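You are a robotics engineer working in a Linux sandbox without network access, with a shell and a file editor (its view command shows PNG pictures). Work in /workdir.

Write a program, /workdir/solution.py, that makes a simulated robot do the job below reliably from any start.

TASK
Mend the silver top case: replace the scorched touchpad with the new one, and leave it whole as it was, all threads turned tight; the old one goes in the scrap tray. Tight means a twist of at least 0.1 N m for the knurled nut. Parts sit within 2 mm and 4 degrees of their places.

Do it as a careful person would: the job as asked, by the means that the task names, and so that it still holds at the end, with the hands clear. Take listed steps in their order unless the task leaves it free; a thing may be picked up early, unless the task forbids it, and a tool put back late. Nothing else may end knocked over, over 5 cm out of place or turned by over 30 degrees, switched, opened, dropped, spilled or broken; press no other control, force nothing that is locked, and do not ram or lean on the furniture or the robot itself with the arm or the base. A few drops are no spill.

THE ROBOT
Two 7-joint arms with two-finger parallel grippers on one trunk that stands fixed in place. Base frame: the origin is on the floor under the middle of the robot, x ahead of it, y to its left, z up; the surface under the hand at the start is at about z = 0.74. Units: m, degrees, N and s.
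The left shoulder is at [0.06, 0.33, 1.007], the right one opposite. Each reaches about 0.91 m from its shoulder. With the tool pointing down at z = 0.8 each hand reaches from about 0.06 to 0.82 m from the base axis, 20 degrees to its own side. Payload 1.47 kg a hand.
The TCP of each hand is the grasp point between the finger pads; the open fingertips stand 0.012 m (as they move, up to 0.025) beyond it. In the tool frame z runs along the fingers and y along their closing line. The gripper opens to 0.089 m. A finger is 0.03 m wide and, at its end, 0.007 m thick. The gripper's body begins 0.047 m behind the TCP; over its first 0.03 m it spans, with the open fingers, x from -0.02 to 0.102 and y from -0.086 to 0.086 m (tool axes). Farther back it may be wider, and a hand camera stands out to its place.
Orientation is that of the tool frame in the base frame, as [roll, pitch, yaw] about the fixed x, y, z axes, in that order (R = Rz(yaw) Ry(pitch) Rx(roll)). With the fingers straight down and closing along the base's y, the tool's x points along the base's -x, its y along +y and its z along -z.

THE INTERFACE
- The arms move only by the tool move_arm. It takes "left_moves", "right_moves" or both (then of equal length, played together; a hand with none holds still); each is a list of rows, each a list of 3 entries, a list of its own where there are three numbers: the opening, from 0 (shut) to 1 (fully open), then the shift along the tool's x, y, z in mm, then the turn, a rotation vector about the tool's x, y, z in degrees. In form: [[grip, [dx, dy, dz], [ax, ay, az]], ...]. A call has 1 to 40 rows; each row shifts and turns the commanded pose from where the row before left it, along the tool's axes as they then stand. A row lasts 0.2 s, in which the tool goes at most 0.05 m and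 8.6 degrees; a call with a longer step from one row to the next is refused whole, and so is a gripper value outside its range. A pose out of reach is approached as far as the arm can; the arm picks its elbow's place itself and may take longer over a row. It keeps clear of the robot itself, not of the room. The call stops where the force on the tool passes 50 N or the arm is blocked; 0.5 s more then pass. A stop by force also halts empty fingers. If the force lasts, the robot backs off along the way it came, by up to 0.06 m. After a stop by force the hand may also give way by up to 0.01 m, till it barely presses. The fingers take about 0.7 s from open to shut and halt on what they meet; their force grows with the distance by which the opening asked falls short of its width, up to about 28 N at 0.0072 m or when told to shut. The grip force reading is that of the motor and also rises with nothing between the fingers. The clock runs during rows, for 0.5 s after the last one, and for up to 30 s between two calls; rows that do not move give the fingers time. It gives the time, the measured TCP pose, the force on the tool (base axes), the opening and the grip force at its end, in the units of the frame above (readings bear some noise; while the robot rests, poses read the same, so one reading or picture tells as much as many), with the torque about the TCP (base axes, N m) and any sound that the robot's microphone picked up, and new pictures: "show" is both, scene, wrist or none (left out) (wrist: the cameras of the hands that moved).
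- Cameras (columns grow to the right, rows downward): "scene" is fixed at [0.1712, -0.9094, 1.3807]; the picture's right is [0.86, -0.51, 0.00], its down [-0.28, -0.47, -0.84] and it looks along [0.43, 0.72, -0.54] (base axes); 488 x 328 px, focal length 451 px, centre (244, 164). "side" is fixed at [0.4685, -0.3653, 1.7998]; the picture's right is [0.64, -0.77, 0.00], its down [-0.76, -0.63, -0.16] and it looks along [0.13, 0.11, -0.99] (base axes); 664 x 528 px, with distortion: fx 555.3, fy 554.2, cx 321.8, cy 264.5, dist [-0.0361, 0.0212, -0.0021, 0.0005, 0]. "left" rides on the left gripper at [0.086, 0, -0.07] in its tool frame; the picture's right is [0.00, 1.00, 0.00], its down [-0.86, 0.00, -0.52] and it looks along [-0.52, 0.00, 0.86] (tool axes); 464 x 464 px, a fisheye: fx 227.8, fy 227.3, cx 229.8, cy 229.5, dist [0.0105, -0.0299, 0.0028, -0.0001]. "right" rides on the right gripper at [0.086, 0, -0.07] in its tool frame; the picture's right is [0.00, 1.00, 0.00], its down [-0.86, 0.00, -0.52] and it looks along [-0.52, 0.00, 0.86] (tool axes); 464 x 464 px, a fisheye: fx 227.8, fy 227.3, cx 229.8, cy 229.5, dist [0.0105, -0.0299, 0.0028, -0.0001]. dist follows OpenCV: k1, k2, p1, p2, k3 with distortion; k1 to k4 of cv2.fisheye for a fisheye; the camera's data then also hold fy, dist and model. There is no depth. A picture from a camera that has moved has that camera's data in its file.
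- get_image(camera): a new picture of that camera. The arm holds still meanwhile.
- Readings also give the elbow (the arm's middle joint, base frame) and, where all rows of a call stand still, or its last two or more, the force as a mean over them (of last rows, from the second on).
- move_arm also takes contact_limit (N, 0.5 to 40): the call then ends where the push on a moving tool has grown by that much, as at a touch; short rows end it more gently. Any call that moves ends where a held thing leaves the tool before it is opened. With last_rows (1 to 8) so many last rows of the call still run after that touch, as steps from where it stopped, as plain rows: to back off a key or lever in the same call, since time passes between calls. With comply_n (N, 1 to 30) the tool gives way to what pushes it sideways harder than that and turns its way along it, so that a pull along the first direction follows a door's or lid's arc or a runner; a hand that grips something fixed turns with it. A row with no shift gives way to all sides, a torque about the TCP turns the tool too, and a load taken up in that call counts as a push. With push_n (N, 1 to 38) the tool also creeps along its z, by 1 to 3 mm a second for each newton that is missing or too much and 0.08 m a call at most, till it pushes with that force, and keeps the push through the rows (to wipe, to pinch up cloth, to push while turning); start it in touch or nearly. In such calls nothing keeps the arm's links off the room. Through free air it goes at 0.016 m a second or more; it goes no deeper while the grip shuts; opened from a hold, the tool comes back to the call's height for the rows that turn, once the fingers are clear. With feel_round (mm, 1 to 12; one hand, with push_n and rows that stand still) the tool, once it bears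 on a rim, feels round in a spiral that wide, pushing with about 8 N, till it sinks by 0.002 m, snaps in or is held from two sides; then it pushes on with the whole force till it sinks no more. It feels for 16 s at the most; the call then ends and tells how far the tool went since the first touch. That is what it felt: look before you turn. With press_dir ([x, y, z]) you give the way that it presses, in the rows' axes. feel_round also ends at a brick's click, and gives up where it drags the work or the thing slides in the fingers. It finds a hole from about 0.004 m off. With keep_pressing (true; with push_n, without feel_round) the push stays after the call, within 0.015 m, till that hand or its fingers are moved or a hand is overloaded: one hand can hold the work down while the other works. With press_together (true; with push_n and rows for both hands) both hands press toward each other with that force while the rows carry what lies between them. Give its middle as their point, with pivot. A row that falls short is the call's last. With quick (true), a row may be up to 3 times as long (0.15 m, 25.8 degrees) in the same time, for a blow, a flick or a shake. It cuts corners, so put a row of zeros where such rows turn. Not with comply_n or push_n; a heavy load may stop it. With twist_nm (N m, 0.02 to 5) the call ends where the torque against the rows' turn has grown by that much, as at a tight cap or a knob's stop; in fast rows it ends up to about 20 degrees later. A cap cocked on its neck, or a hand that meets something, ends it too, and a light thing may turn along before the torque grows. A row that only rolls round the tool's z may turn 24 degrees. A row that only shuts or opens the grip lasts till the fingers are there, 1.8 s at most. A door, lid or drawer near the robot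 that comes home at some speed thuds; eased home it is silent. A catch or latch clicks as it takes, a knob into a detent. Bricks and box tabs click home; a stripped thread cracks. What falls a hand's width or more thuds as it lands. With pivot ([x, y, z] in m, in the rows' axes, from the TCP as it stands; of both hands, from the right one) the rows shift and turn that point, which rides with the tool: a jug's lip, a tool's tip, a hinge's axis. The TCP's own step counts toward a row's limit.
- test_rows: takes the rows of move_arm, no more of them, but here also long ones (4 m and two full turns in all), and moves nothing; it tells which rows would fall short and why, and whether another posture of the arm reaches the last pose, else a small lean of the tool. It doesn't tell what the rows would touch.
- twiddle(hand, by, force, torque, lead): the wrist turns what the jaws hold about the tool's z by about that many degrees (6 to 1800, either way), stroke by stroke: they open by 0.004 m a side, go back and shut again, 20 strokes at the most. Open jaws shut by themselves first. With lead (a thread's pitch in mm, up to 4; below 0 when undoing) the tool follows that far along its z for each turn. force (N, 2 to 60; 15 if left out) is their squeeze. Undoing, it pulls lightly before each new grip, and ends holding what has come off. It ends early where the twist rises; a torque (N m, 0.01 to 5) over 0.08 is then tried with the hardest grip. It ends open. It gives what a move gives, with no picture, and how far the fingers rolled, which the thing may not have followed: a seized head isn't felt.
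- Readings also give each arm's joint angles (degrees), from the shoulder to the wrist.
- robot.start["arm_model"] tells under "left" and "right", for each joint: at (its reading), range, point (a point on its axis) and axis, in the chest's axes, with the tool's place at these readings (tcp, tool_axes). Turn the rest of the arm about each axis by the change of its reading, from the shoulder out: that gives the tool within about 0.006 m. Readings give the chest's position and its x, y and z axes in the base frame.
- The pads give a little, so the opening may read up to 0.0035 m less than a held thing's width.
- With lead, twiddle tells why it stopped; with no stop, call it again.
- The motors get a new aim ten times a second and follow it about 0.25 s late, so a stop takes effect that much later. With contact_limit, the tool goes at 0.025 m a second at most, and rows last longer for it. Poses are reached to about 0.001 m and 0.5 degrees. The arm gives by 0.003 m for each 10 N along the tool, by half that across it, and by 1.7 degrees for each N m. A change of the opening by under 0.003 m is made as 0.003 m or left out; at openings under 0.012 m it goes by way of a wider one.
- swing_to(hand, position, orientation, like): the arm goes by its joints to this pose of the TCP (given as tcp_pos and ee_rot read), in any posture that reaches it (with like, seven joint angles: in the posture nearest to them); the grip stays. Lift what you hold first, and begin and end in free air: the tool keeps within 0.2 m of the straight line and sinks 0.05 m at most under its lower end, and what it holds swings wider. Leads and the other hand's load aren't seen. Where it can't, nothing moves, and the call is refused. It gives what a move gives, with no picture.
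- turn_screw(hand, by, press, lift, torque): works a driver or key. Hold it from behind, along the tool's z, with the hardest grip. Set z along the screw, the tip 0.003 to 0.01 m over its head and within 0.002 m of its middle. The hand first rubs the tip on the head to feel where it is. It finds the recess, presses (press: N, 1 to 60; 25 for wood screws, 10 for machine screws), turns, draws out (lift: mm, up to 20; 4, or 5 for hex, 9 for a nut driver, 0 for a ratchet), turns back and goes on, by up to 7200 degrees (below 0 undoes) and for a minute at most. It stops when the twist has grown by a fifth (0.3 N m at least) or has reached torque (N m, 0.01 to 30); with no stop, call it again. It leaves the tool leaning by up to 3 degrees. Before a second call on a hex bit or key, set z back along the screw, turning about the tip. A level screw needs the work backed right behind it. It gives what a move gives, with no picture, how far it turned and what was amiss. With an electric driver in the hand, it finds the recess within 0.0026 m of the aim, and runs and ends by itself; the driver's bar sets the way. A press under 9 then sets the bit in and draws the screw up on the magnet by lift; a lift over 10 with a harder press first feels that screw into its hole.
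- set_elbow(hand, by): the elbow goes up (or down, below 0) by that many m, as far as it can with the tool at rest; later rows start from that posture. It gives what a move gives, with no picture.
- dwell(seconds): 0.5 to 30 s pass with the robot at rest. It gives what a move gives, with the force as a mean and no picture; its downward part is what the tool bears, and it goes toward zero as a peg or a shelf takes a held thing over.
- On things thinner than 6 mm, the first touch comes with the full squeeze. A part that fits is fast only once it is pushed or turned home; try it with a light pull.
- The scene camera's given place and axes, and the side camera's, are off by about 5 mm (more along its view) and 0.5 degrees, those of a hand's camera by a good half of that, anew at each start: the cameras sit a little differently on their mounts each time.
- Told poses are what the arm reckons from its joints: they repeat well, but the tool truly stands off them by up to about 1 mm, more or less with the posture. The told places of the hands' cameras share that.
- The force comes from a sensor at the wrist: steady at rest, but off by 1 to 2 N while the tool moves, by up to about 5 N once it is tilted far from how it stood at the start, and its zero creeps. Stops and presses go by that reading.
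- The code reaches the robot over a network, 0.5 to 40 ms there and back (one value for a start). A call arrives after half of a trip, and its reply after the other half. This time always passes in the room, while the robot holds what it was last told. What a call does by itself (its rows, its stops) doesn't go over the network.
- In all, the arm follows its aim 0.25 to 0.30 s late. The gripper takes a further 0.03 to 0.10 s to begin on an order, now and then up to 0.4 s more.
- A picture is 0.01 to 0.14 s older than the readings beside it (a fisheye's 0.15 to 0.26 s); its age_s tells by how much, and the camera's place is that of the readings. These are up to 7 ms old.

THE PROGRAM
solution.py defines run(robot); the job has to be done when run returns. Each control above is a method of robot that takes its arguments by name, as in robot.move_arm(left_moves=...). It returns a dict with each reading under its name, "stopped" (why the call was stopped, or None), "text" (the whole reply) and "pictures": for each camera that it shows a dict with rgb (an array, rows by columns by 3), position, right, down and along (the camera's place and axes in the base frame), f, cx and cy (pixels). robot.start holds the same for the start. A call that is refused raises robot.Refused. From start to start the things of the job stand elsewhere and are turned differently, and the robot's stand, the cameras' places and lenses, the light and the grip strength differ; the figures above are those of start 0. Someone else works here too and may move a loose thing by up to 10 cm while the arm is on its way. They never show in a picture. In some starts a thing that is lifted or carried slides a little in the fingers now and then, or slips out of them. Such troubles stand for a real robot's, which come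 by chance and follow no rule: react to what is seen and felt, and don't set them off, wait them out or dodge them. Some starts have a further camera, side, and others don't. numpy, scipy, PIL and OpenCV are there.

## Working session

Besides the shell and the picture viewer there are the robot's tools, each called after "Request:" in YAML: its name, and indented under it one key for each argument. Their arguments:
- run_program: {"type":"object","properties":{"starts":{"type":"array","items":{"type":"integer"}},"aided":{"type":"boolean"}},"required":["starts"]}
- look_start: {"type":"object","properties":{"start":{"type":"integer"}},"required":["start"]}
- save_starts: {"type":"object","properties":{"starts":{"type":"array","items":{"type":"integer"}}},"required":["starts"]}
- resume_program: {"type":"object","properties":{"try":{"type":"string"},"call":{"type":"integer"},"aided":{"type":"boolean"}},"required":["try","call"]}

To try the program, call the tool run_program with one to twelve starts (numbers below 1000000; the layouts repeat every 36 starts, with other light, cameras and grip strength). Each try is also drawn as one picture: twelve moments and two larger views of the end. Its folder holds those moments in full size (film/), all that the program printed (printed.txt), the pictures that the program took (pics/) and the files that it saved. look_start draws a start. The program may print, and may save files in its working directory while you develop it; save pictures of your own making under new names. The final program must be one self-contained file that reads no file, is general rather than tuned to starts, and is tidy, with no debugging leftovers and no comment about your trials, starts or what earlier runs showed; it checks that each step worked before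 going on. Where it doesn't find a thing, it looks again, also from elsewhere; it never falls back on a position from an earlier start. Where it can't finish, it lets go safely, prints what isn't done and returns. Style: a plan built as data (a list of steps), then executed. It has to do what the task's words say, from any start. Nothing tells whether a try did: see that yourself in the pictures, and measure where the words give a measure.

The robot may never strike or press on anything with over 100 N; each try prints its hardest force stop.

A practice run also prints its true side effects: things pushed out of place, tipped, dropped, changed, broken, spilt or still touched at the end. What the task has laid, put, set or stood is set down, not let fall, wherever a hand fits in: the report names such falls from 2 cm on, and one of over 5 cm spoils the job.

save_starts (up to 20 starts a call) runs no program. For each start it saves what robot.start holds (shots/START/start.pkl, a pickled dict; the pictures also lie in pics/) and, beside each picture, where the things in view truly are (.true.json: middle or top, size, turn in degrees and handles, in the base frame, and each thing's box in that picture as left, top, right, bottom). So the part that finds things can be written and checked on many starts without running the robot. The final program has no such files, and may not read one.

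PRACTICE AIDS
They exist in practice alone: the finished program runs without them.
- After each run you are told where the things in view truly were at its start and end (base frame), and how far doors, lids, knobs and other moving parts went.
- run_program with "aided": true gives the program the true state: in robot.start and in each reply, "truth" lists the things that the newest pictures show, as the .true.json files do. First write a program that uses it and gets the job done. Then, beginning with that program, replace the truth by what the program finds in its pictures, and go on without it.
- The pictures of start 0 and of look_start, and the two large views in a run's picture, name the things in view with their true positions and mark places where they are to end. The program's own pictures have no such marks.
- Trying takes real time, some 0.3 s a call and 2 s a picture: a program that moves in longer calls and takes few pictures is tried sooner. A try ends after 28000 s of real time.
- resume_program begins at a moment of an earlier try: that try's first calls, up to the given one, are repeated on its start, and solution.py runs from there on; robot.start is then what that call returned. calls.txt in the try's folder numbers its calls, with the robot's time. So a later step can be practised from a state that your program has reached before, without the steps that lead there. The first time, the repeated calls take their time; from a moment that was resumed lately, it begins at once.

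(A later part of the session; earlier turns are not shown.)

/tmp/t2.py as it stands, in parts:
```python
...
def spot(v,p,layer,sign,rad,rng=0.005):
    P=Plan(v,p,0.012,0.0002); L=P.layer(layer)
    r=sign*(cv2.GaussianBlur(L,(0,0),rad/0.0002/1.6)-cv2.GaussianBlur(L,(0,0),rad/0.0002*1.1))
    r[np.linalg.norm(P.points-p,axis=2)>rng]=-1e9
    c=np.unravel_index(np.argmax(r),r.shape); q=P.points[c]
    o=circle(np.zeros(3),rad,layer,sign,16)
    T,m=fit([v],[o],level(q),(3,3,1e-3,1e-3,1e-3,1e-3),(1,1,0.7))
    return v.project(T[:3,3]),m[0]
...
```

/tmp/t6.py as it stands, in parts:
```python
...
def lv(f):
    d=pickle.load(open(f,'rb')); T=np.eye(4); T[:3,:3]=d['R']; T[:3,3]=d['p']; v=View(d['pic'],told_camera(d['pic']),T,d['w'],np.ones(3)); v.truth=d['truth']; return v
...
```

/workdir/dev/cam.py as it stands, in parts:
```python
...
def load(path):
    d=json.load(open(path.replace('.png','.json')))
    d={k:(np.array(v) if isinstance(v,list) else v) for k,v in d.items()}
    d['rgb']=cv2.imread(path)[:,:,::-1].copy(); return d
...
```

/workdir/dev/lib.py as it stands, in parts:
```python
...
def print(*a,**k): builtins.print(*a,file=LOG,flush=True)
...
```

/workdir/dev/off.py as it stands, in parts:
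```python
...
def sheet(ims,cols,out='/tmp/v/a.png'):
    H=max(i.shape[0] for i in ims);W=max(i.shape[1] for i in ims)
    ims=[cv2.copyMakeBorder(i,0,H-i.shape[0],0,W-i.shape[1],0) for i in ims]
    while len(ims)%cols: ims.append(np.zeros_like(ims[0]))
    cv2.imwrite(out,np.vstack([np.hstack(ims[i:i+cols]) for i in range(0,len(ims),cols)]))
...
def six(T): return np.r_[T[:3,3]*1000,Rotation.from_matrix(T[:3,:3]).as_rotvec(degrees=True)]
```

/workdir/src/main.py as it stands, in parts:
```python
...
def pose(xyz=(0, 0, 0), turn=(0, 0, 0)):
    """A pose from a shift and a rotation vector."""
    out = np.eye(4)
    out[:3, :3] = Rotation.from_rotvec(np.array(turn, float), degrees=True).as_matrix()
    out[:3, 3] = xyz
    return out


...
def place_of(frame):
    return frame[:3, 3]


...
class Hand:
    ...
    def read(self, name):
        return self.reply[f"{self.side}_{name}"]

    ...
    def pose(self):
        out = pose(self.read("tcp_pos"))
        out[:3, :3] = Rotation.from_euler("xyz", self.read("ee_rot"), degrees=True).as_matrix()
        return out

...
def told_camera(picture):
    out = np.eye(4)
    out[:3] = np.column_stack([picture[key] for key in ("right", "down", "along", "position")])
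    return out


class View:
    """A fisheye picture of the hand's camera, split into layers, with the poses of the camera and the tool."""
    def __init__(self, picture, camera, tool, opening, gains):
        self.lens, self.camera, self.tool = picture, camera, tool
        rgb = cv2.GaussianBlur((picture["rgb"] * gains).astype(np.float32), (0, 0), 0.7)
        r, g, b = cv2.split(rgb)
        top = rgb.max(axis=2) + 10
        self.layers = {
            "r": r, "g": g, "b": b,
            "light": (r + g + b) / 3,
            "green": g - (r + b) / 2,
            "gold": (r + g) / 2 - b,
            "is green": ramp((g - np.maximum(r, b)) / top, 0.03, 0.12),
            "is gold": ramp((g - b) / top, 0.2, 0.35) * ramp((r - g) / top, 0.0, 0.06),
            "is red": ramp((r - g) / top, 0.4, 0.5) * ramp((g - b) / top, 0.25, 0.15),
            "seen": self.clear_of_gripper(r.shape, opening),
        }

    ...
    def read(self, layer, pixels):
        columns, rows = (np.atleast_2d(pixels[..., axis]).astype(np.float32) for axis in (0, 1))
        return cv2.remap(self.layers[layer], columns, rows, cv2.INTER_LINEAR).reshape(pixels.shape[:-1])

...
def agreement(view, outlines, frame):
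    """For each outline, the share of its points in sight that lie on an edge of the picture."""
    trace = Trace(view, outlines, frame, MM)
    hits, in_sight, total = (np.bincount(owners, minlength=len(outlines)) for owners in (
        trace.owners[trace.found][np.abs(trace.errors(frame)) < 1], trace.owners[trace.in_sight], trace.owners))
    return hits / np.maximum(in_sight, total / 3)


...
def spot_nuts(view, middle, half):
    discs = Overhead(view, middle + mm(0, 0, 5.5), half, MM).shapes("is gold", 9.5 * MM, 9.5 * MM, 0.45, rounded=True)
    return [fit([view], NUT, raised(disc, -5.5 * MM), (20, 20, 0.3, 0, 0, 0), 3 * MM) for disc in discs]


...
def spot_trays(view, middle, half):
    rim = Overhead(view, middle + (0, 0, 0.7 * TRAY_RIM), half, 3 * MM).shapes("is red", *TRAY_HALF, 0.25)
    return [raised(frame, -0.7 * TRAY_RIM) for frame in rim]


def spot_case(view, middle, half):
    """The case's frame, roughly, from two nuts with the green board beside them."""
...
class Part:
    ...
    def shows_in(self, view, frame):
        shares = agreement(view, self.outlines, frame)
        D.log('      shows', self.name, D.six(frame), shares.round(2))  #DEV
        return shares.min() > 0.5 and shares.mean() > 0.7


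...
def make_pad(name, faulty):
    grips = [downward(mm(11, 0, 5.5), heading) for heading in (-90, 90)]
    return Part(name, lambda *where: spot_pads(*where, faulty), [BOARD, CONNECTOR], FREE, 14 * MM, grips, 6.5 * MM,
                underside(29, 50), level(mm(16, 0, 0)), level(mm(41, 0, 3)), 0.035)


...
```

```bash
    print('%6.1f'%t,*a,file=LOG,flush=True)
def six(T): return '['+' '.join('%.2f'%x for x in np.r_[T[:3,3]*1000,Rotation.from_matrix(T[:3,:3]).as_rotvec(degrees=True)])+']'
def extra(r): return ' | '.join(l for l in r['text'].split('\n') if not l.startswith(('left_','right_','chest','time','left j','right j')))[:300]
def moved(h,rows,guards,miss):
    r=h.reply; e=extra(r); F=np.array(h.read('ft_force'))
    if r['stopped'] or e or np.linalg.norm(F)>4: log('        mv',len(rows),guards,'F',F,'T',h.read('ft_torque'),'w',h.width,'z',h.read('tcp_pos')[2],'j7',h.wrist,e[:160])
def saw(job,picture,camera,tool):
    global N; N+=1
    pickle.dump(dict(pic=picture,camera=camera@job.correction,tool=tool,w=job.hand.width,gains=job.gains,truth=shot.get('truth'),case=job.case,table=job.table,step=STEP,in_hand=job.in_hand if job.held else None),open('v%03d.pkl'%N,'wb'))
    log('     look',N,'j7',job.hand.wrist)
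def found(job,part):
    key=part.name.split()[-1] if 'pad' not in part.name else part.name
    T=[(t['centre'],t['yaw'],t['tilt']) for t in (shot.get('truth') or []) if 'centre' in t and key in t['name']]
    log('   FOUND',part.name,six(part.frame),'in case',six(np.linalg.inv(job.case)@part.frame),T)
def step(job,index,name,attempt):
    global STEP; STEP=name
    log('STEP',index,name,attempt)
def begin(g,job):
    global JOB; JOB=job
    if os.path.exists('/workdir/dev/scenario.py'):
        ns=dict(g); exec(open('/workdir/dev/scenario.py').read(),ns); return ns['scenario'](g,job)
E
cat > dev/build.sh <<'E'
#!/bin/bash
# build.sh dev|final
cd /workdir
if [ "$1" = final ]; then grep -v '#DEV$' src/main.py > solution.py; else cp src/main.py solution.py; fi
python -m py_compile solution.py && wc -l solution.py
E
chmod +x dev/build.sh; sed -i 's/part.outlines in (NUT, BRACKET)/(part.outlines is NUT or part.outlines is BRACKET)/' src/main.py; dev/build.sh dev; cat > /tmp/t6.py <<'E'
import sys; sys.path.insert(0,'dev'); sys.path.insert(0,'src')
from off import *; import main as V, time
from main import *
D.log=lambda *a:None
def lv(f):
    d=pickle.load(open(f,'rb')); T=np.eye(4); T[:3,:3]=d['R']; T[:3,3]=d['p']; v=View(d['pic'],told_camera(d['pic']),T,d['w'],np.ones(3)); v.truth=d['truth']; return v
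for s in (2,8,12,13):
    for f in sorted(glob.glob(f'runs/014_start{s}/v*over.pkl')):
        v=lv(f); t=time.time(); c=spot_case(v,np.array([.55,-.33,.747]),0.28); t1=time.time()-t
        p=make_pad('n',False); t=time.time()
        print(s,None if c is None else six(c),round(t1,2),[(six(x),agreement(v,p.outlines,x)) for x in p.spot(v,np.array([.5,-.55,.747]),0.28)],round(time.time()-t,2))
E
python /tmp/t6.py
```

```text
1022 solution.py
2 None 0.07 [(array([ 438.954, -539.404,  746.558,    1.996,  -11.308,   36.817]), array([1.   , 0.971])), (array([ 438.862, -540.411,  745.19 ,   14.303,    2.006, -142.398]), array([1.   , 0.235]))] 0.14
2 None 0.05 [(array([ 441.642, -542.398,  744.266,    0.896,  -11.075,   36.934]), array([1., 1.])), (array([ 441.669, -542.59 ,  743.836,   13.963,    1.348, -142.545]), array([1.   , 0.294]))] 0.14
8 [ 600.963 -346.613  747.       0.       0.      -0.134] 0.06 [(array([ 493.972, -622.12 ,  736.388,    0.324,   -0.125,   85.012]), array([1., 1.])), (array([ 494.08 , -621.694,  736.76 ,   -0.614,    0.5  ,  -95.417]), array([1.   , 0.059]))] 0.14
8 [ 605.628 -348.315  747.       0.       0.       0.206] 0.05 [(array([ 498.151, -624.455,  736.904,   -0.529,   -0.14 ,   85.123]), array([1., 1.])), (array([ 498.253, -624.824,  736.327,   -0.605,   -0.12 ,  -95.3  ]), array([1.   , 0.265]))] 0.14
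12 None 0.04 [(array([ 518.938, -477.98 ,  741.206,   -5.68 ,   21.304,   79.813]), array([0.81 , 0.176])), (array([ 514.527, -474.66 ,  746.216,  -13.624,   -8.891,  -96.366]), array([0.79, 1.  ]))] 0.14
12 None 0.04 [(array([ 515.267, -478.963,  746.435,  -12.402,   13.159,   83.228]), array([0.9  , 0.059])), (array([ 515.353, -478.912,  746.349,  -12.609,  -10.94 ,  -95.677]), array([0.9  , 0.794]))] 0.14
13 [ 552.339 -300.367  747.       0.       0.      -0.236] 0.05 [(array([ 432.145, -516.667,  746.332,   -3.162,   -4.808,   16.182]), array([1.   , 0.912])), (array([ 432.158, -516.297,  746.819,    7.432,   -4.393, -163.624]), array([1.   , 0.147]))] 0.13
13 None 0.04 [(array([ 433.275, -517.187,  745.682,   -3.165,   -4.151,   15.966]), array([1., 1.])), (array([ 433.895, -516.482,  747.572,    6.533,   -3.151, -164.16 ]), array([1.   , 0.294]))] 0.14
```

```bash
cd /workdir; sed -i 's|ramp((g - b) / top, 0.2, 0.35) \* ramp((r - g) / top, 0.0, 0.06)|ramp((g - b) / top, 0.15, 0.3) * ramp((r - g) / top, -0.08, -0.02)|' src/main.py; cat > /tmp/t7.py <<'E'
exec(open('/tmp/t6.py').read().split('for s in')[0])
ims=[]
for s in (2,8,12,13):
    for f in sorted(glob.glob(f'runs/014_start{s}/v*over.pkl')):
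        v=lv(f); c=spot_case(v,np.array([.55,-.33,.747]),0.28); print(s,None if c is None else six(c),[(place_of(x)*1000).round(0) for x in spot_nuts(v,np.array([.55,-.33,.753]),0.28)])
        if s in (2,12): ims.append((np.dstack([v.layers[k] for k in ('is gold','is green','is red')])*255).astype(np.uint8))
sheet(ims,4)
for s in range(36):
    st=pickle.load(open(f'shots/{s}/start.pkl','rb')); T=pose(st['right_tcp_pos']); T[:3,:3]=Rotation.from_euler('xyz',st['right_ee_rot'],degrees=True).as_matrix(); p=st['pictures']['right']
    v=View(p,told_camera(p),T,0.0888,np.ones(3)); c=spot_case(v,np.array([.55,-.33,.747]),0.28); t=spot_trays(v,np.array([.65,0,.74]),0.28); P=make_pad('n',False)
    print(s,None if c is None else six(c)[[0,1,5]].round(0),[six(x)[[0,1,5]].round(0) for x in t],[(six(x)[:3].round(0),agreement(v,P.outlines,x).round(1)) for x in P.spot(v,np.array([.5,-.55,.747]),0.28) if P.shows_in(v,x)])
E
python /tmp/t7.py | sed 's/array//g; s/  */ /g'
```

```text
2 [ 502.965 -248.31 747. 0. 0. -0.13 ] [([ 503., -179., 753.]), ([ 503., -317., 753.])]
2 [ 506.139 -250.276 747. 0. 0. -0.063] [([ 506., -181., 753.]), ([ 506., -319., 753.])]
8 [ 600.959 -346.611 747. 0. 0. -0.131] [([ 601., -278., 753.]), ([ 601., -416., 753.])]
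8 [ 605.628 -348.315 747. 0. 0. 0.206] [([ 605., -279., 753.]), ([ 606., -418., 753.])]
12 [ 504.715 -248.678 747. 0. 0. -0.151] [([ 505., -180., 753.]), ([ 505., -317., 753.])]
12 None [([ 506., -184., 753.])]
13 [ 552.339 -300.367 747. 0. 0. -0.236] [([ 553., -231., 753.]), ([ 552., -370., 753.])]
13 None [([ 554., -231., 753.])]
0 [ 498. -252. 0.] [([637., 56., 0.])] [(([ 654., -529., 745.]), ([1., 1.]))]
1 None [([676., 11., 5.])] [(([ 510., -616., 749.]), ([1., 1.]))]
2 [ 500. -253. 0.] [([637., 56., 0.])] [(([ 439., -545., 742.]), ([1., 1.]))]
3 [ 551. -303. -0.] [([691., 8., 0.])] [(([ 465., -607., 741.]), ([1., 1.]))]
4 [ 603. -306. -0.] [([745., 11., -5.])] [(([ 492., -524., 740.]), ([1., 1.]))]
5 [ 500. -350. 0.] [([640., -37., 0.])] [(([ 319., -520., 743.]), ([1., 1.]))]
6 [ 502. -256. 0.] [([637., 47., 0.])] [(([ 576., -536., 740.]), ([1., 1.]))]
7 [ 505. -252. 0.] [([646., 62., 0.])] [(([ 424., -500., 739.]), ([0.6, 1. ])), (([ 424., -500., 739.]), ([0.6, 1. ]))]
8 [ 598. -353. 0.] [([736., -43., 0.])] [(([ 492., -626., 740.]), ([1., 1.]))]
9 None [([625., 23., 5.])] []
10 [ 553. -304. 0.] [([691., 2., 0.])] [(([ 610., -649., 747.]), ([1. , 0.9]))]
11 [ 550. -301. 0.] [([691., 14., 0.])] [(([ 706., -563., 738.]), ([1., 1.]))]
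12 [ 498. -252. 0.] [([637., 56., 0.])] [(([ 512., -477., 743.]), ([1., 1.]))]
13 [ 552. -302. -0.] [([694., 11., 0.])] []
14 [ 499. -352. 0.] [([637., -40., 0.])] [(([ 468., -651., 749.]), ([1., 1.]))]
15 [ 595. -300. 0.] [([733., 11., 0.])] []
16 None [] [(([ 468., -470., 747.]), ([1., 1.]))]
17 [ 498. -301. 1.] [([637., 8., 0.])] [(([ 617., -689., 751.]), ([1., 1.]))]
18 [ 545. -305. 0.] [([682., -1., 0.])] [(([ 612., -662., 737.]), ([1., 1.]))]
19 [ 549. -309. 1.] [([685., -4., 0.])] [(([ 649., -570., 735.]), ([1., 1.]))]
20 [ 550. -308. 0.] [([688., -1., 0.])] [(([ 451., -604., 738.]), ([1., 1.]))]
21 [ 502. -253. 0.] [([640., 59., 0.])] [(([ 625., -529., 745.]), ([1., 1.]))]
22 None [([655., -58., -85.])] []
23 [ 507. -357. -0.] [([649., -43., 0.])] [(([ 394., -576., 749.]), ([0.9, 0.7]))]
24 [ 502. -303. 0.] [([640., 8., 0.])] [(([ 495., -626., 755.]), ([1., 1.]))]
25 None [([628., -37., 0.])] []
26 [ 541. -312. -0.] [([676., -13., -5.])] [(([ 425., -632., 734.]), ([1., 1.]))]
27 [ 496. -354. 0.] [([631., -49., 0.])] [(([ 593., -620., 749.]), ([1., 1.]))]
28 [ 502. -252. 0.] [([640., 56., 0.])] [(([ 633., -503., 740.]), ([1., 1.]))]
29 [ 549. -306. 0.] [([685., -4., -5.])] [(([ 480., -572., 741.]), ([1., 1.]))]
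30 [ 503. -402. 0.] [([643., -88., 0.])] [(([ 387., -617., 749.]), ([0.9, 0.9]))]
31 None [([691., 17., -5.])] [(([ 502., -566., 758.]), ([0.9, 1. ]))]
32 [ 548. -301. 0.] [([685., 8., -5.])] [(([ 672., -618., 733.]), ([0.9, 1. ]))]
33 [ 552. -295. -0.] [([697., 29., 0.])] [(([ 740., -591., 749.]), ([1., 1.]))]
34 [ 501. -401. 0.] [([631., -82., -5.])] [(([ 544., -693., 751.]), ([1., 1.]))]
35 [ 503. -260. 0.] [([640., 41., -5.])] [(([ 628., -589., 736.]), ([1., 1.]))]
```

View /tmp/v/a.png

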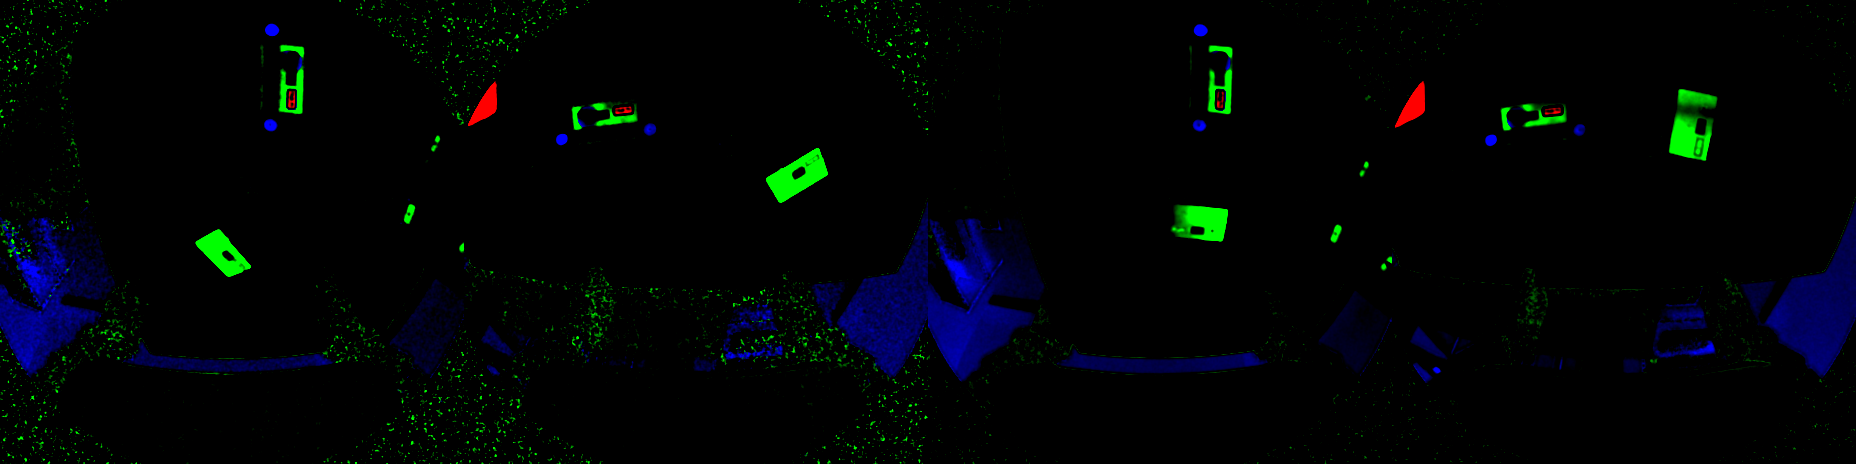

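```bash
cd /workdir; sed -i 's|9.5 \* MM, 9.5 \* MM, 0.45, rounded=True|9.5 * MM, 9.5 * MM, 0.3, rounded=True|' src/main.py; dev/build.sh dev
```

```text
1022 solution.py
```

Request:
run_program:
  starts: [4,2]
  aided: true

```text
start 4: the program ran to its end; ended at 736 s after 466 calls; force stops 0; side effects: none; picture: runs/015_start4/film.png
truly, at the start (base frame, m): new touchpad middle [0.491, -0.52, 0.746], turned -108.0 degrees; touchpad bracket middle [0.604, -0.3, 0.756], turned -90.0 degrees; knurled nut middle [0.604, -0.23, 0.758], turned -90.0 degrees; knurled nut middle [0.604, -0.37, 0.758], turned -90.0 degrees; scorched touchpad middle [0.62, -0.3, 0.753], turned -90.0 degrees; scrap tray top [0.74, 0.01, 0.744], turned -90.0 degrees; scrap tray middle [0.74, 0.01, 0.752], turned -90.0 degrees; silver top case middle [0.69, -0.3, 0.752], turned -90.0 degrees; pink foam rest middle [0.615, -0.575, 0.745], turned -90.0 degrees
truly, at the end (base frame, m): new touchpad middle [0.62, -0.3, 0.753], turned -90.0 degrees; touchpad bracket middle [0.604, -0.299, 0.756], turned -91.0 degrees; knurled nut middle [0.604, -0.23, 0.758], turned 82.0 degrees; knurled nut middle [0.604, -0.37, 0.758], turned 134.0 degrees; scorched touchpad middle [0.725, 0.036, 0.75], turned -90.0 degrees; scrap tray top [0.74, 0.01, 0.744], turned -90.0 degrees; silver top case middle [0.69, -0.3, 0.752], turned -90.0 degrees; scrap tray middle [0.74, 0.01, 0.752], turned -90.0 degrees; touchpad leaflet middle [0.952, -0.243, 0.873], turned -88.0 degrees; pink foam rest middle [0.615, -0.575, 0.745], turned -90.0 degrees
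put the scorched touchpad in the scrap tray: the scorched touchpad isn't where it just was
fit the new touchpad: the arm fell short of its aim
tighten the right nut: the right nut doesn't sit right in the fingers
Done: the new touchpad is fitted, both nuts are tight and the old touchpad is in the scrap tray.

start 2: the program ran to its end; ended at 687 s after 478 calls; force stops 0; side effects: none; picture: runs/015_start2/film.png
truly, at the start (base frame, m): new touchpad middle [0.438, -0.545, 0.753], turned -53.0 degrees; touchpad bracket middle [0.504, -0.25, 0.756], turned -90.0 degrees; knurled nut middle [0.504, -0.18, 0.758], turned -90.0 degrees; knurled nut middle [0.504, -0.32, 0.758], turned -90.0 degrees; scorched touchpad middle [0.52, -0.25, 0.753], turned -90.0 degrees; scrap tray top [0.64, 0.06, 0.744], turned -90.0 degrees; scrap tray middle [0.64, 0.06, 0.752], turned -90.0 degrees; pink foam rest middle [0.475, -0.545, 0.745], turned -65.0 degrees; silver top case middle [0.59, -0.25, 0.752], turned -90.0 degrees
truly, at the end (base frame, m): new touchpad middle [0.52, -0.25, 0.753], turned -90.0 degrees; touchpad bracket middle [0.504, -0.25, 0.756], turned -90.0 degrees; knurled nut middle [0.504, -0.18, 0.758], turned 82.0 degrees; knurled nut middle [0.504, -0.32, 0.758], turned 133.0 degrees; scorched touchpad middle [0.629, 0.06, 0.75], turned -90.0 degrees; scrap tray top [0.64, 0.06, 0.744], turned -90.0 degrees; silver top case middle [0.59, -0.25, 0.752], turned -90.0 degrees; scrap tray middle [0.64, 0.06, 0.752], turned -90.0 degrees; touchpad leaflet middle [0.851, -0.304, 0.873], turned -91.0 degrees; pink foam rest middle [0.475, -0.545, 0.745], turned -65.0 degrees
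put the scorched touchpad in the scrap tray: the part slipped out of the fingers
put the scorched touchpad in the scrap tray: the part slipped out of the fingers
Done: the new touchpad is fitted, both nuts are tight and the old touchpad is in the scrap tray.
```

```bash
cd /workdir; cat > dev/lg.sh <<'E'
#!/bin/bash
# lg.sh rundir from to
grep -v "  look \|shows" $1/log.txt | awk -v a=${2:-0} -v b=${3:-99999} '$1>=a && $1<=b' | sed "s/stopped in row/row/; s/(right hand): //; s/the push on the tool has grown/push/; s/; the commanded pose is now the measured one//; s/{'contact_limit': /{cl /; s/the held thing left the tool.*/LEFT/" | tr -s ' ' | cut -c1-${4:-210}
E
chmod +x dev/lg.sh; dev/lg.sh runs/015_start4
```

```text
 0.0 STEP 0 move the left hand aside 0
 0.0 STEP 1 find the top case 0
 11.4 case [599.98 -300.44 747.00 0.00 0.00 -0.21]
 11.4 STEP 2 calibrate the camera 0
 36.4 mv 31 {cl 2.0} F [0.1 0.2 0.4] T [-0.03, -0.01, 0.0] w 0.0 z 0.7713 j7 -91.3 row 19 the force on the tool changed by as much as was asked; the commanded pose now lies on the row's line, as far along as th
 39.5 calib [ 3.23 -0.13 0.05 0.14 0.05 0.08 0.78 -1.31 -0. 0. -0. 0.06] [604.08 -299.94 750.67 0.00 -0.00 -0.21] 0.7466729510878404 [0.988 0.983 1.031] [np.float64(0.31), np.float64(0.28), np.float64(0.26), np
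 39.5 STEP 3 take off the right nut 0
 44.4 FOUND right nut [603.98 -369.77 751.89 -0.00 0.00 -0.21] in case [0.15 -69.83 5.21 -0.00 0.00 -0.00] [([0.604, -0.23, 0.758], -90.0, 0), ([0.604, -0.37, 0.758], -90.0, 0)]
 44.4 is_at right nut 0.17 [-0.79 -0.79 -0.79 -0.79]
 127.7 mv 13 {cl 2.0} F [-0.2 0. 0. ] T [0.01, -0.05, -0.01] w 0.0176 z 0.7755 j7 -90.6 row 7 the force on the tool changed by as much as was asked; the commanded pose now lies on the row's line, as far along a
 128.7 STEP 3 take off the right nut 1
 134.4 FOUND right nut [603.77 -414.12 746.64 -0.00 0.00 -0.21] in case [0.11 -114.18 -0.04 -0.00 0.00 -0.00] [([0.603, -0.23, 0.758], -90.0, 0), ([0.604, -0.414, 0.752], 157.0, 0)]
 134.4 is_at right nut 44.18 [-6.04 -6.04 -6.04 -6.04]
 134.4 is_at right nut 0.82 [-0.04 -0.04 -0.04 -0.04]
 134.4 STEP 4 take off the left nut 0
 139.7 FOUND left nut [603.46 -229.32 751.96 0.00 -0.00 -0.21] in case [-0.88 70.62 5.29 -0.00 0.00 0.00] [([0.603, -0.23, 0.758], -90.0, 0), ([0.604, -0.414, 0.752], 157.0, 0)]
 139.7 is_at left nut 0.88 [-0.71 -0.71 -0.71 -0.71]
 223.6 mv 13 {cl 2.0} F [-0.4 -0.1 0.1] T [0.0, -0.02, -0.02] w 0.0176 z 0.775 j7 -65.2 row 6 the force on the tool changed by as much as was asked; the commanded pose now lies on the row's line, as far along a
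 224.5 STEP 4 take off the left nut 1
 230.3 FOUND left nut [603.50 -184.85 746.59 -0.00 0.00 -0.21] in case [-1.00 115.09 -0.08 -0.00 0.00 0.00] [([0.603, -0.185, 0.752], 137.0, 0), ([0.603, -0.414, 0.752], 157.0, 0)]
 230.3 is_at left nut 45.09 [-6.08 -6.08 -6.08 -6.08]
 230.3 is_at left nut 1.0 [-0.08 -0.08 -0.08 -0.08]
 230.3 STEP 5 take off the bracket 0
 236.2 FOUND bracket [602.88 -299.21 750.69 0.18 -0.00 -0.27] in case [-1.20 0.73 4.02 0.18 -0.00 -0.06] [([0.603, -0.299, 0.756], -90.0, 0)]
 236.2 is_at bracket 89.28 [0.8 1.25 0.8 1.25]
 245.0 mv 13 {cl 2.0} F [ 0. -0.1 0.6] T [0.1, -0.03, -0.04] w 0.022 z 0.7783 j7 -81.8 row 7 the force on the tool changed by as much as was asked; the commanded pose now lies on the row's line, as far along as
 245.9 STEP 5 take off the bracket 1
 251.6 FOUND bracket [692.64 -300.78 750.06 0.51 -0.00 -0.40] in case [88.56 -0.51 3.39 0.51 -0.00 -0.18] [([0.693, -0.301, 0.755], -90.0, 0)]
 251.6 is_at bracket 0.79 [-0.24 1.02 -0.24 1.02]
 251.6 STEP 6 put the scorched touchpad in the scrap tray 0
 264.2 FOUND scorched touchpad [619.06 -299.06 746.53 0.01 -0.66 -0.09] in case [14.98 0.94 -0.14 0.01 -0.66 0.12] [([0.619, -0.299, 0.753], -90.0, 0)]
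 264.2 in tray [[-150.0, -361.0, 7.0], [-150.0, -261.0, 7.0], [-92.0, -361.0, 7.0], [-92.0, -261.0, 7.0]]
 277.2 mv 1 {} F [-0.1 0.1 4.2] T [-0.18, 0.08, 0.0] w 0.0144 z 0.781 j7 -57.8 
 278.7 mv 13 {cl 2.0} F [-0.5 -0.5 0.6] T [0.0, 0.01, -0.01] w 0.0144 z 0.7799 j7 -57.8 row 5 the force on the tool changed by as much as was asked; the commanded pose now lies on the row's line, as far along a
 280.5 STEP 6 put the scorched touchpad in the scrap tray 1
 292.7 TROUBLE put the scorched touchpad in the scrap tray the scorched touchpad isn't where it just was
 294.4 STEP 6 put the scorched touchpad in the scrap tray 2
 306.5 FOUND scorched touchpad [724.02 36.32 744.03 0.41 0.68 -0.60] in case [118.70 336.71 -2.64 0.41 0.68 -0.39] [([0.725, 0.036, 0.75], -90.0, 0)]
 306.5 in tray [[-45.0, -26.0, 4.0], [-44.0, 74.0, 5.0], [12.0, -27.0, 4.0], [14.0, 73.0, 4.0]]
 306.5 STEP 7 fit the new touchpad 0
 311.6 collar [603.35 -369.34 746.67 0.00 -0.00 -0.21] [1.]
 314.9 collar [603.46 -229.31 746.67 0.00 -0.00 -0.21] [1.]
 314.9 case [603.41 -299.33 746.67 0.00 0.00 -0.04] 0.14002762252608453
 317.3 TROUBLE fit the new touchpad the arm fell short of its aim
 318.9 STEP 7 fit the new touchpad 1
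 321.7 collar [603.57 -369.27 746.67 0.00 -0.00 -0.04] [1.]
 324.9 collar [603.54 -229.23 746.67 -0.00 -0.00 -0.04] [1.]
 324.9 case [603.55 -299.25 746.67 0.00 0.00 0.01] 0.1400351549918818
 335.7 FOUND new touchpad [491.53 -519.45 739.77 0.11 -0.40 -17.86] in case [-112.07 -220.17 -6.90 0.11 -0.40 -17.87] [([0.491, -0.52, 0.746], -108.0, 0)]
 335.7 is_at new touchpad 231.49 [-7.24 -6.94 -6.86 -6.56]
 348.8 held new touchpad in case [16.10 -0.13 5.76 -0.62 -0.17 -0.34] slid [-0.05 0.56 -0.30 -0.48 0.00 -0.03] [1.]
 350.7 held new touchpad in case [16.25 -0.03 5.29 0.25 0.06 0.09] slid [-0.08 0.09 -0.24 0.40 -0.00 -0.08] [1.]
 352.5 held new touchpad in case [16.35 -0.08 5.53 -0.15 0.06 0.22] slid [0.10 -0.03 0.24 -0.39 0.00 0.13] [1.]
 354.4 held new touchpad in case [15.21 -0.52 5.29 0.00 0.04 -0.43] slid [-0.10 -0.02 -0.16 0.16 0.00 -0.13] [1.]
 357.4 mv 9 {cl 2.0} F [-0.4 0. -0.4] T [-0.03, -0.04, 0.0] w 0.014 z 0.7781 j7 -80.2 row 8 the force on the tool changed by as much as was asked; the commanded pose now lies on the row's line, as far along as 
 358.4 held new touchpad in case [16.09 0.18 0.36 -0.22 0.05 0.16] slid [0.06 -0.03 0.10 -0.18 0.00 0.10] [1.]
 358.4 is_at new touchpad 0.27 [0.58 0.19 0.53 0.14]
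 359.4 STEP 7 fit the new touchpad 2
 365.3 FOUND new touchpad [619.48 -298.79 746.46 0.13 -0.63 0.03] in case [15.93 0.45 -0.21 0.13 -0.63 0.02] [([0.62, -0.299, 0.753], -90.0, 0)]
 365.3 is_at new touchpad 0.46 [-0.64 -0.42 0. 0.22]
 365.3 STEP 8 fit the bracket 0
 367.7 collar [603.59 -369.23 746.67 -0.00 -0.00 0.01] [1.]
 370.3 collar [603.49 -229.06 746.67 0.00 -0.00 0.01] [1.]
 370.3 case [603.54 -299.14 746.67 0.00 0.00 0.04] 0.140175912584534
 375.8 FOUND bracket [692.73 -300.78 749.77 0.05 -0.00 -0.42] in case [89.18 -1.70 3.10 0.05 -0.00 -0.46] [([0.693, -0.301, 0.755], -90.0, 0)]
 375.8 is_at bracket 89.74 [-0.96 -0.85 -0.96 -0.85]
 383.8 held bracket in case [0.99 0.99 14.85 -0.07 -0.03 -0.10] slid [0.09 -0.25 0.84 -0.16 -0.00 -0.12] [1. 1. 1. 1. 1. 1.]
 386.5 held bracket in case [-0.42 -0.65 14.57 -0.00 -0.03 -0.13] slid [-0.02 0.02 0.03 0.05 -0.00 -0.04] [1. 1. 1. 1. 1. 1.]
 388.4 held bracket in case [0.45 -0.47 14.06 -0.21 -0.01 -0.13] slid [0.01 -0.08 -0.13 -0.19 -0.00 0.00] [1. 1. 1. 1. 1. 1.]
 390.3 held bracket in case [-0.29 0.52 15.23 0.38 0.18 0.32] slid [-0.00 0.06 0.10 0.16 -0.00 -0.04] [1. 1. 1. 1. 1. 1.]
 394.4 mv 14 {cl 2.0} F [-0.2 0.1 -0.2] T [0.0, 0.0, 0.01] w 0.022 z 0.7782 j7 -82.5 row 14 the force on the tool changed by as much as was asked; the commanded pose now lies on the row's line, as far along as 
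 395.5 held bracket in case [0.60 0.33 4.04 0.01 -0.02 -0.13] slid [0.01 -0.00 0.01 0.04 -0.00 0.01] [1. 1. 1. 1. 1. 1.]
 395.5 is_at bracket 0.76 [0.03 0.06 0.03 0.06]
 396.5 STEP 8 fit the bracket 1
 402.1 FOUND bracket [603.54 -299.12 750.47 -0.23 0.00 -0.06] in case [-0.00 0.03 3.80 -0.23 0.00 -0.10] [([0.604, -0.299, 0.756], -90.0, 0)]
 402.1 is_at bracket 0.13 [ 0.08 -0.48 0.08 -0.48]
 402.1 STEP 9 tighten the right nut 0
 407.4 FOUND right nut [603.56 -413.89 746.30 -0.00 0.00 0.04] in case [-0.06 -114.75 -0.37 -0.00 0.00 -0.00] [([0.603, -0.185, 0.752], 137.0, 0), ([0.603, -0.414, 0.752], 157.0, 0)]
 407.4 is_at right nut 44.75 [-6.37 -6.37 -6.37 -6.37]
 414.8 held right nut in case [-0.70 -70.07 14.99 -0.13 -0.12 -0.05] slid [-0.10 0.16 -0.00 0.00 0.00 -0.00] [0.58 1. ]
 416.6 held right nut in case [1.01 -70.74 14.88 -0.13 -0.12 -0.05] slid [0.11 -0.07 -0.00 0.00 0.00 -0.00] [0.58 1. ]
 418.5 held right nut in case [-0.51 -70.01 13.79 0.32 0.11 -0.05] slid [0.05 0.06 -0.00 0.00 0.00 -0.00] [0.5 1. ]
 418.5 TROUBLE tighten the right nut the right nut doesn't sit right in the fingers
 420.1 mv 40 {cl 2.0} F [-0.1 -0.3 -0.3] T [-0.02, -0.05, -0.01] w 0.0176 z 0.7856 j7 -87.7 row 5 the force on the tool changed by as much as was asked; the commanded pose now lies on the row's line, as far alo
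 421.9 STEP 9 tighten the right nut 1
 426.7 FOUND right nut [603.36 -369.19 756.74 0.00 0.00 0.04] in case [-0.23 -70.04 10.07 0.00 0.00 -0.00] [([0.603, -0.185, 0.752], 137.0, 0), ([0.603, -0.369, 0.763], 158.0, 0)]
 426.7 is_at right nut 0.23 [4.07 4.07 4.07 4.07]
 533.5 twiddle the twist at the wrist rose to the torque asked for fingers rolled: 635.0 | strokes: 6 | stopped: the twist at the wrist rose to the torque asked for [604.00 -370.80 780.60 172.15 -50.83 0.42]
 541.8 FOUND right nut [603.67 -370.25 751.96 -0.00 0.00 0.04] in case [0.08 -71.11 5.29 -0.00 0.00 -0.00] [([0.603, -0.186, 0.752], 137.0, 0), ([0.603, -0.371, 0.758], 135.0, 0)]
 541.8 is_at right nut 1.11 [-0.71 -0.71 -0.71 -0.71]
 541.8 STEP 10 tighten the left nut 0
 547.3 FOUND left nut [603.16 -185.88 747.08 0.00 0.00 0.04] in case [-0.30 113.27 0.40 0.00 0.00 0.00] [([0.603, -0.186, 0.752], 137.0, 0), ([0.603, -0.371, 0.758], 135.0, 0)]
 547.3 is_at left nut 43.27 [-5.6 -5.6 -5.6 -5.6]
 554.6 held left nut in case [-0.46 69.90 14.06 -0.05 0.14 -0.16] slid [-0.15 -1.02 -0.00 0.00 0.00 -0.00] [0.58 1. ]
 556.5 held left nut in case [-0.45 69.90 14.07 -0.06 0.14 -0.16] slid [0.02 0.01 -0.00 0.00 0.00 -0.00] [0.58 1. ]
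 558.3 held left nut in case [0.88 69.43 15.06 0.15 -0.32 0.33] slid [0.00 0.00 -0.00 0.00 0.00 -0.00] [0.58 1. ]
 560.2 held left nut in case [0.25 70.28 14.41 -0.08 0.13 -0.18] slid [0.01 0.01 -0.00 0.00 0.00 -0.00] [0.58 1. ]
 562.4 mv 9 {cl 2.0} F [-0.3 0.1 -0.1] T [-0.01, -0.06, -0.01] w 0.0176 z 0.7877 j7 -71.3 row 4 the force on the tool changed by as much as was asked; the commanded pose now lies on the row's line, as far along
 562.4 nut touch [-0.36 69.81 12.53 -0.10 0.10 -0.14]
 563.6 nut press [-0.16 69.81 12.43 -0.10 0.10 -0.14] [-1.7, -0.2, 3.6]
 566.2 nut roll [-0.37 69.88 10.02 0.10 0.23 133.86] [-1.7, -2.1, 0.7]
 567.1 STEP 10 tighten the left nut 1
 577.8 FOUND left nut [603.42 -229.42 756.37 0.00 -0.00 0.04] in case [-0.07 69.73 9.70 0.00 -0.00 -0.00] [([0.603, -0.229, 0.762], -90.0, 0), ([0.603, -0.369, 0.758], 135.0, 0)]
 577.8 is_at left nut 0.27 [3.7 3.7 3.7 3.7]
 586.0 mv 13 {'twist_nm': 0.05} F [-0.7 -0.5 -0.4] T [0.01, -0.03, 0.0] w 0.0176 z 0.7847 j7 -108.8 row 4 the torque grew by the amount asked
 625.8 twiddle None fingers rolled: 720.0 | strokes: 5 [603.80 -229.70 783.40 161.59 -78.29 0.01]
 673.5 twiddle None fingers rolled: 720.0 | strokes: 6 [604.20 -228.90 782.50 160.75 -79.28 -0.41]
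 682.5 FOUND left nut [604.25 -230.03 753.36 0.00 -0.00 0.04] in case [0.76 69.12 6.69 0.00 -0.00 0.00] [([0.604, -0.23, 0.759], -127.0, 0), ([0.604, -0.37, 0.758], 134.0, 0)]
 682.5 STEP 10 tighten the left nut 2
 687.6 FOUND left nut [604.33 -229.71 754.04 0.00 -0.00 0.04] in case [0.84 69.43 7.37 0.00 -0.00 -0.00] [([0.604, -0.23, 0.759], -127.0, 0), ([0.604, -0.37, 0.758], 134.0, 0)]
 687.6 is_at left nut 0.84 [1.37 1.37 1.37 1.37]
 724.2 twiddle the twist at the wrist rose to the torque asked for fingers rolled: 169.0 | strokes: 3 | stopped: the twist at the wrist rose to the torque asked for [603.90 -229.10 781.40 97.50 -151.00 0.26]
 734.5 FOUND left nut [603.68 -229.85 752.20 0.00 0.00 0.04] in case [0.19 69.29 5.52 0.00 0.00 0.00] [([0.604, -0.23, 0.758], 82.0, 0), ([0.604, -0.37, 0.758], 134.0, 0)]
 734.5 is_at left nut 0.71 [-0.48 -0.48 -0.48 -0.48]
 734.5 STEP 11 take the hand away 0
```

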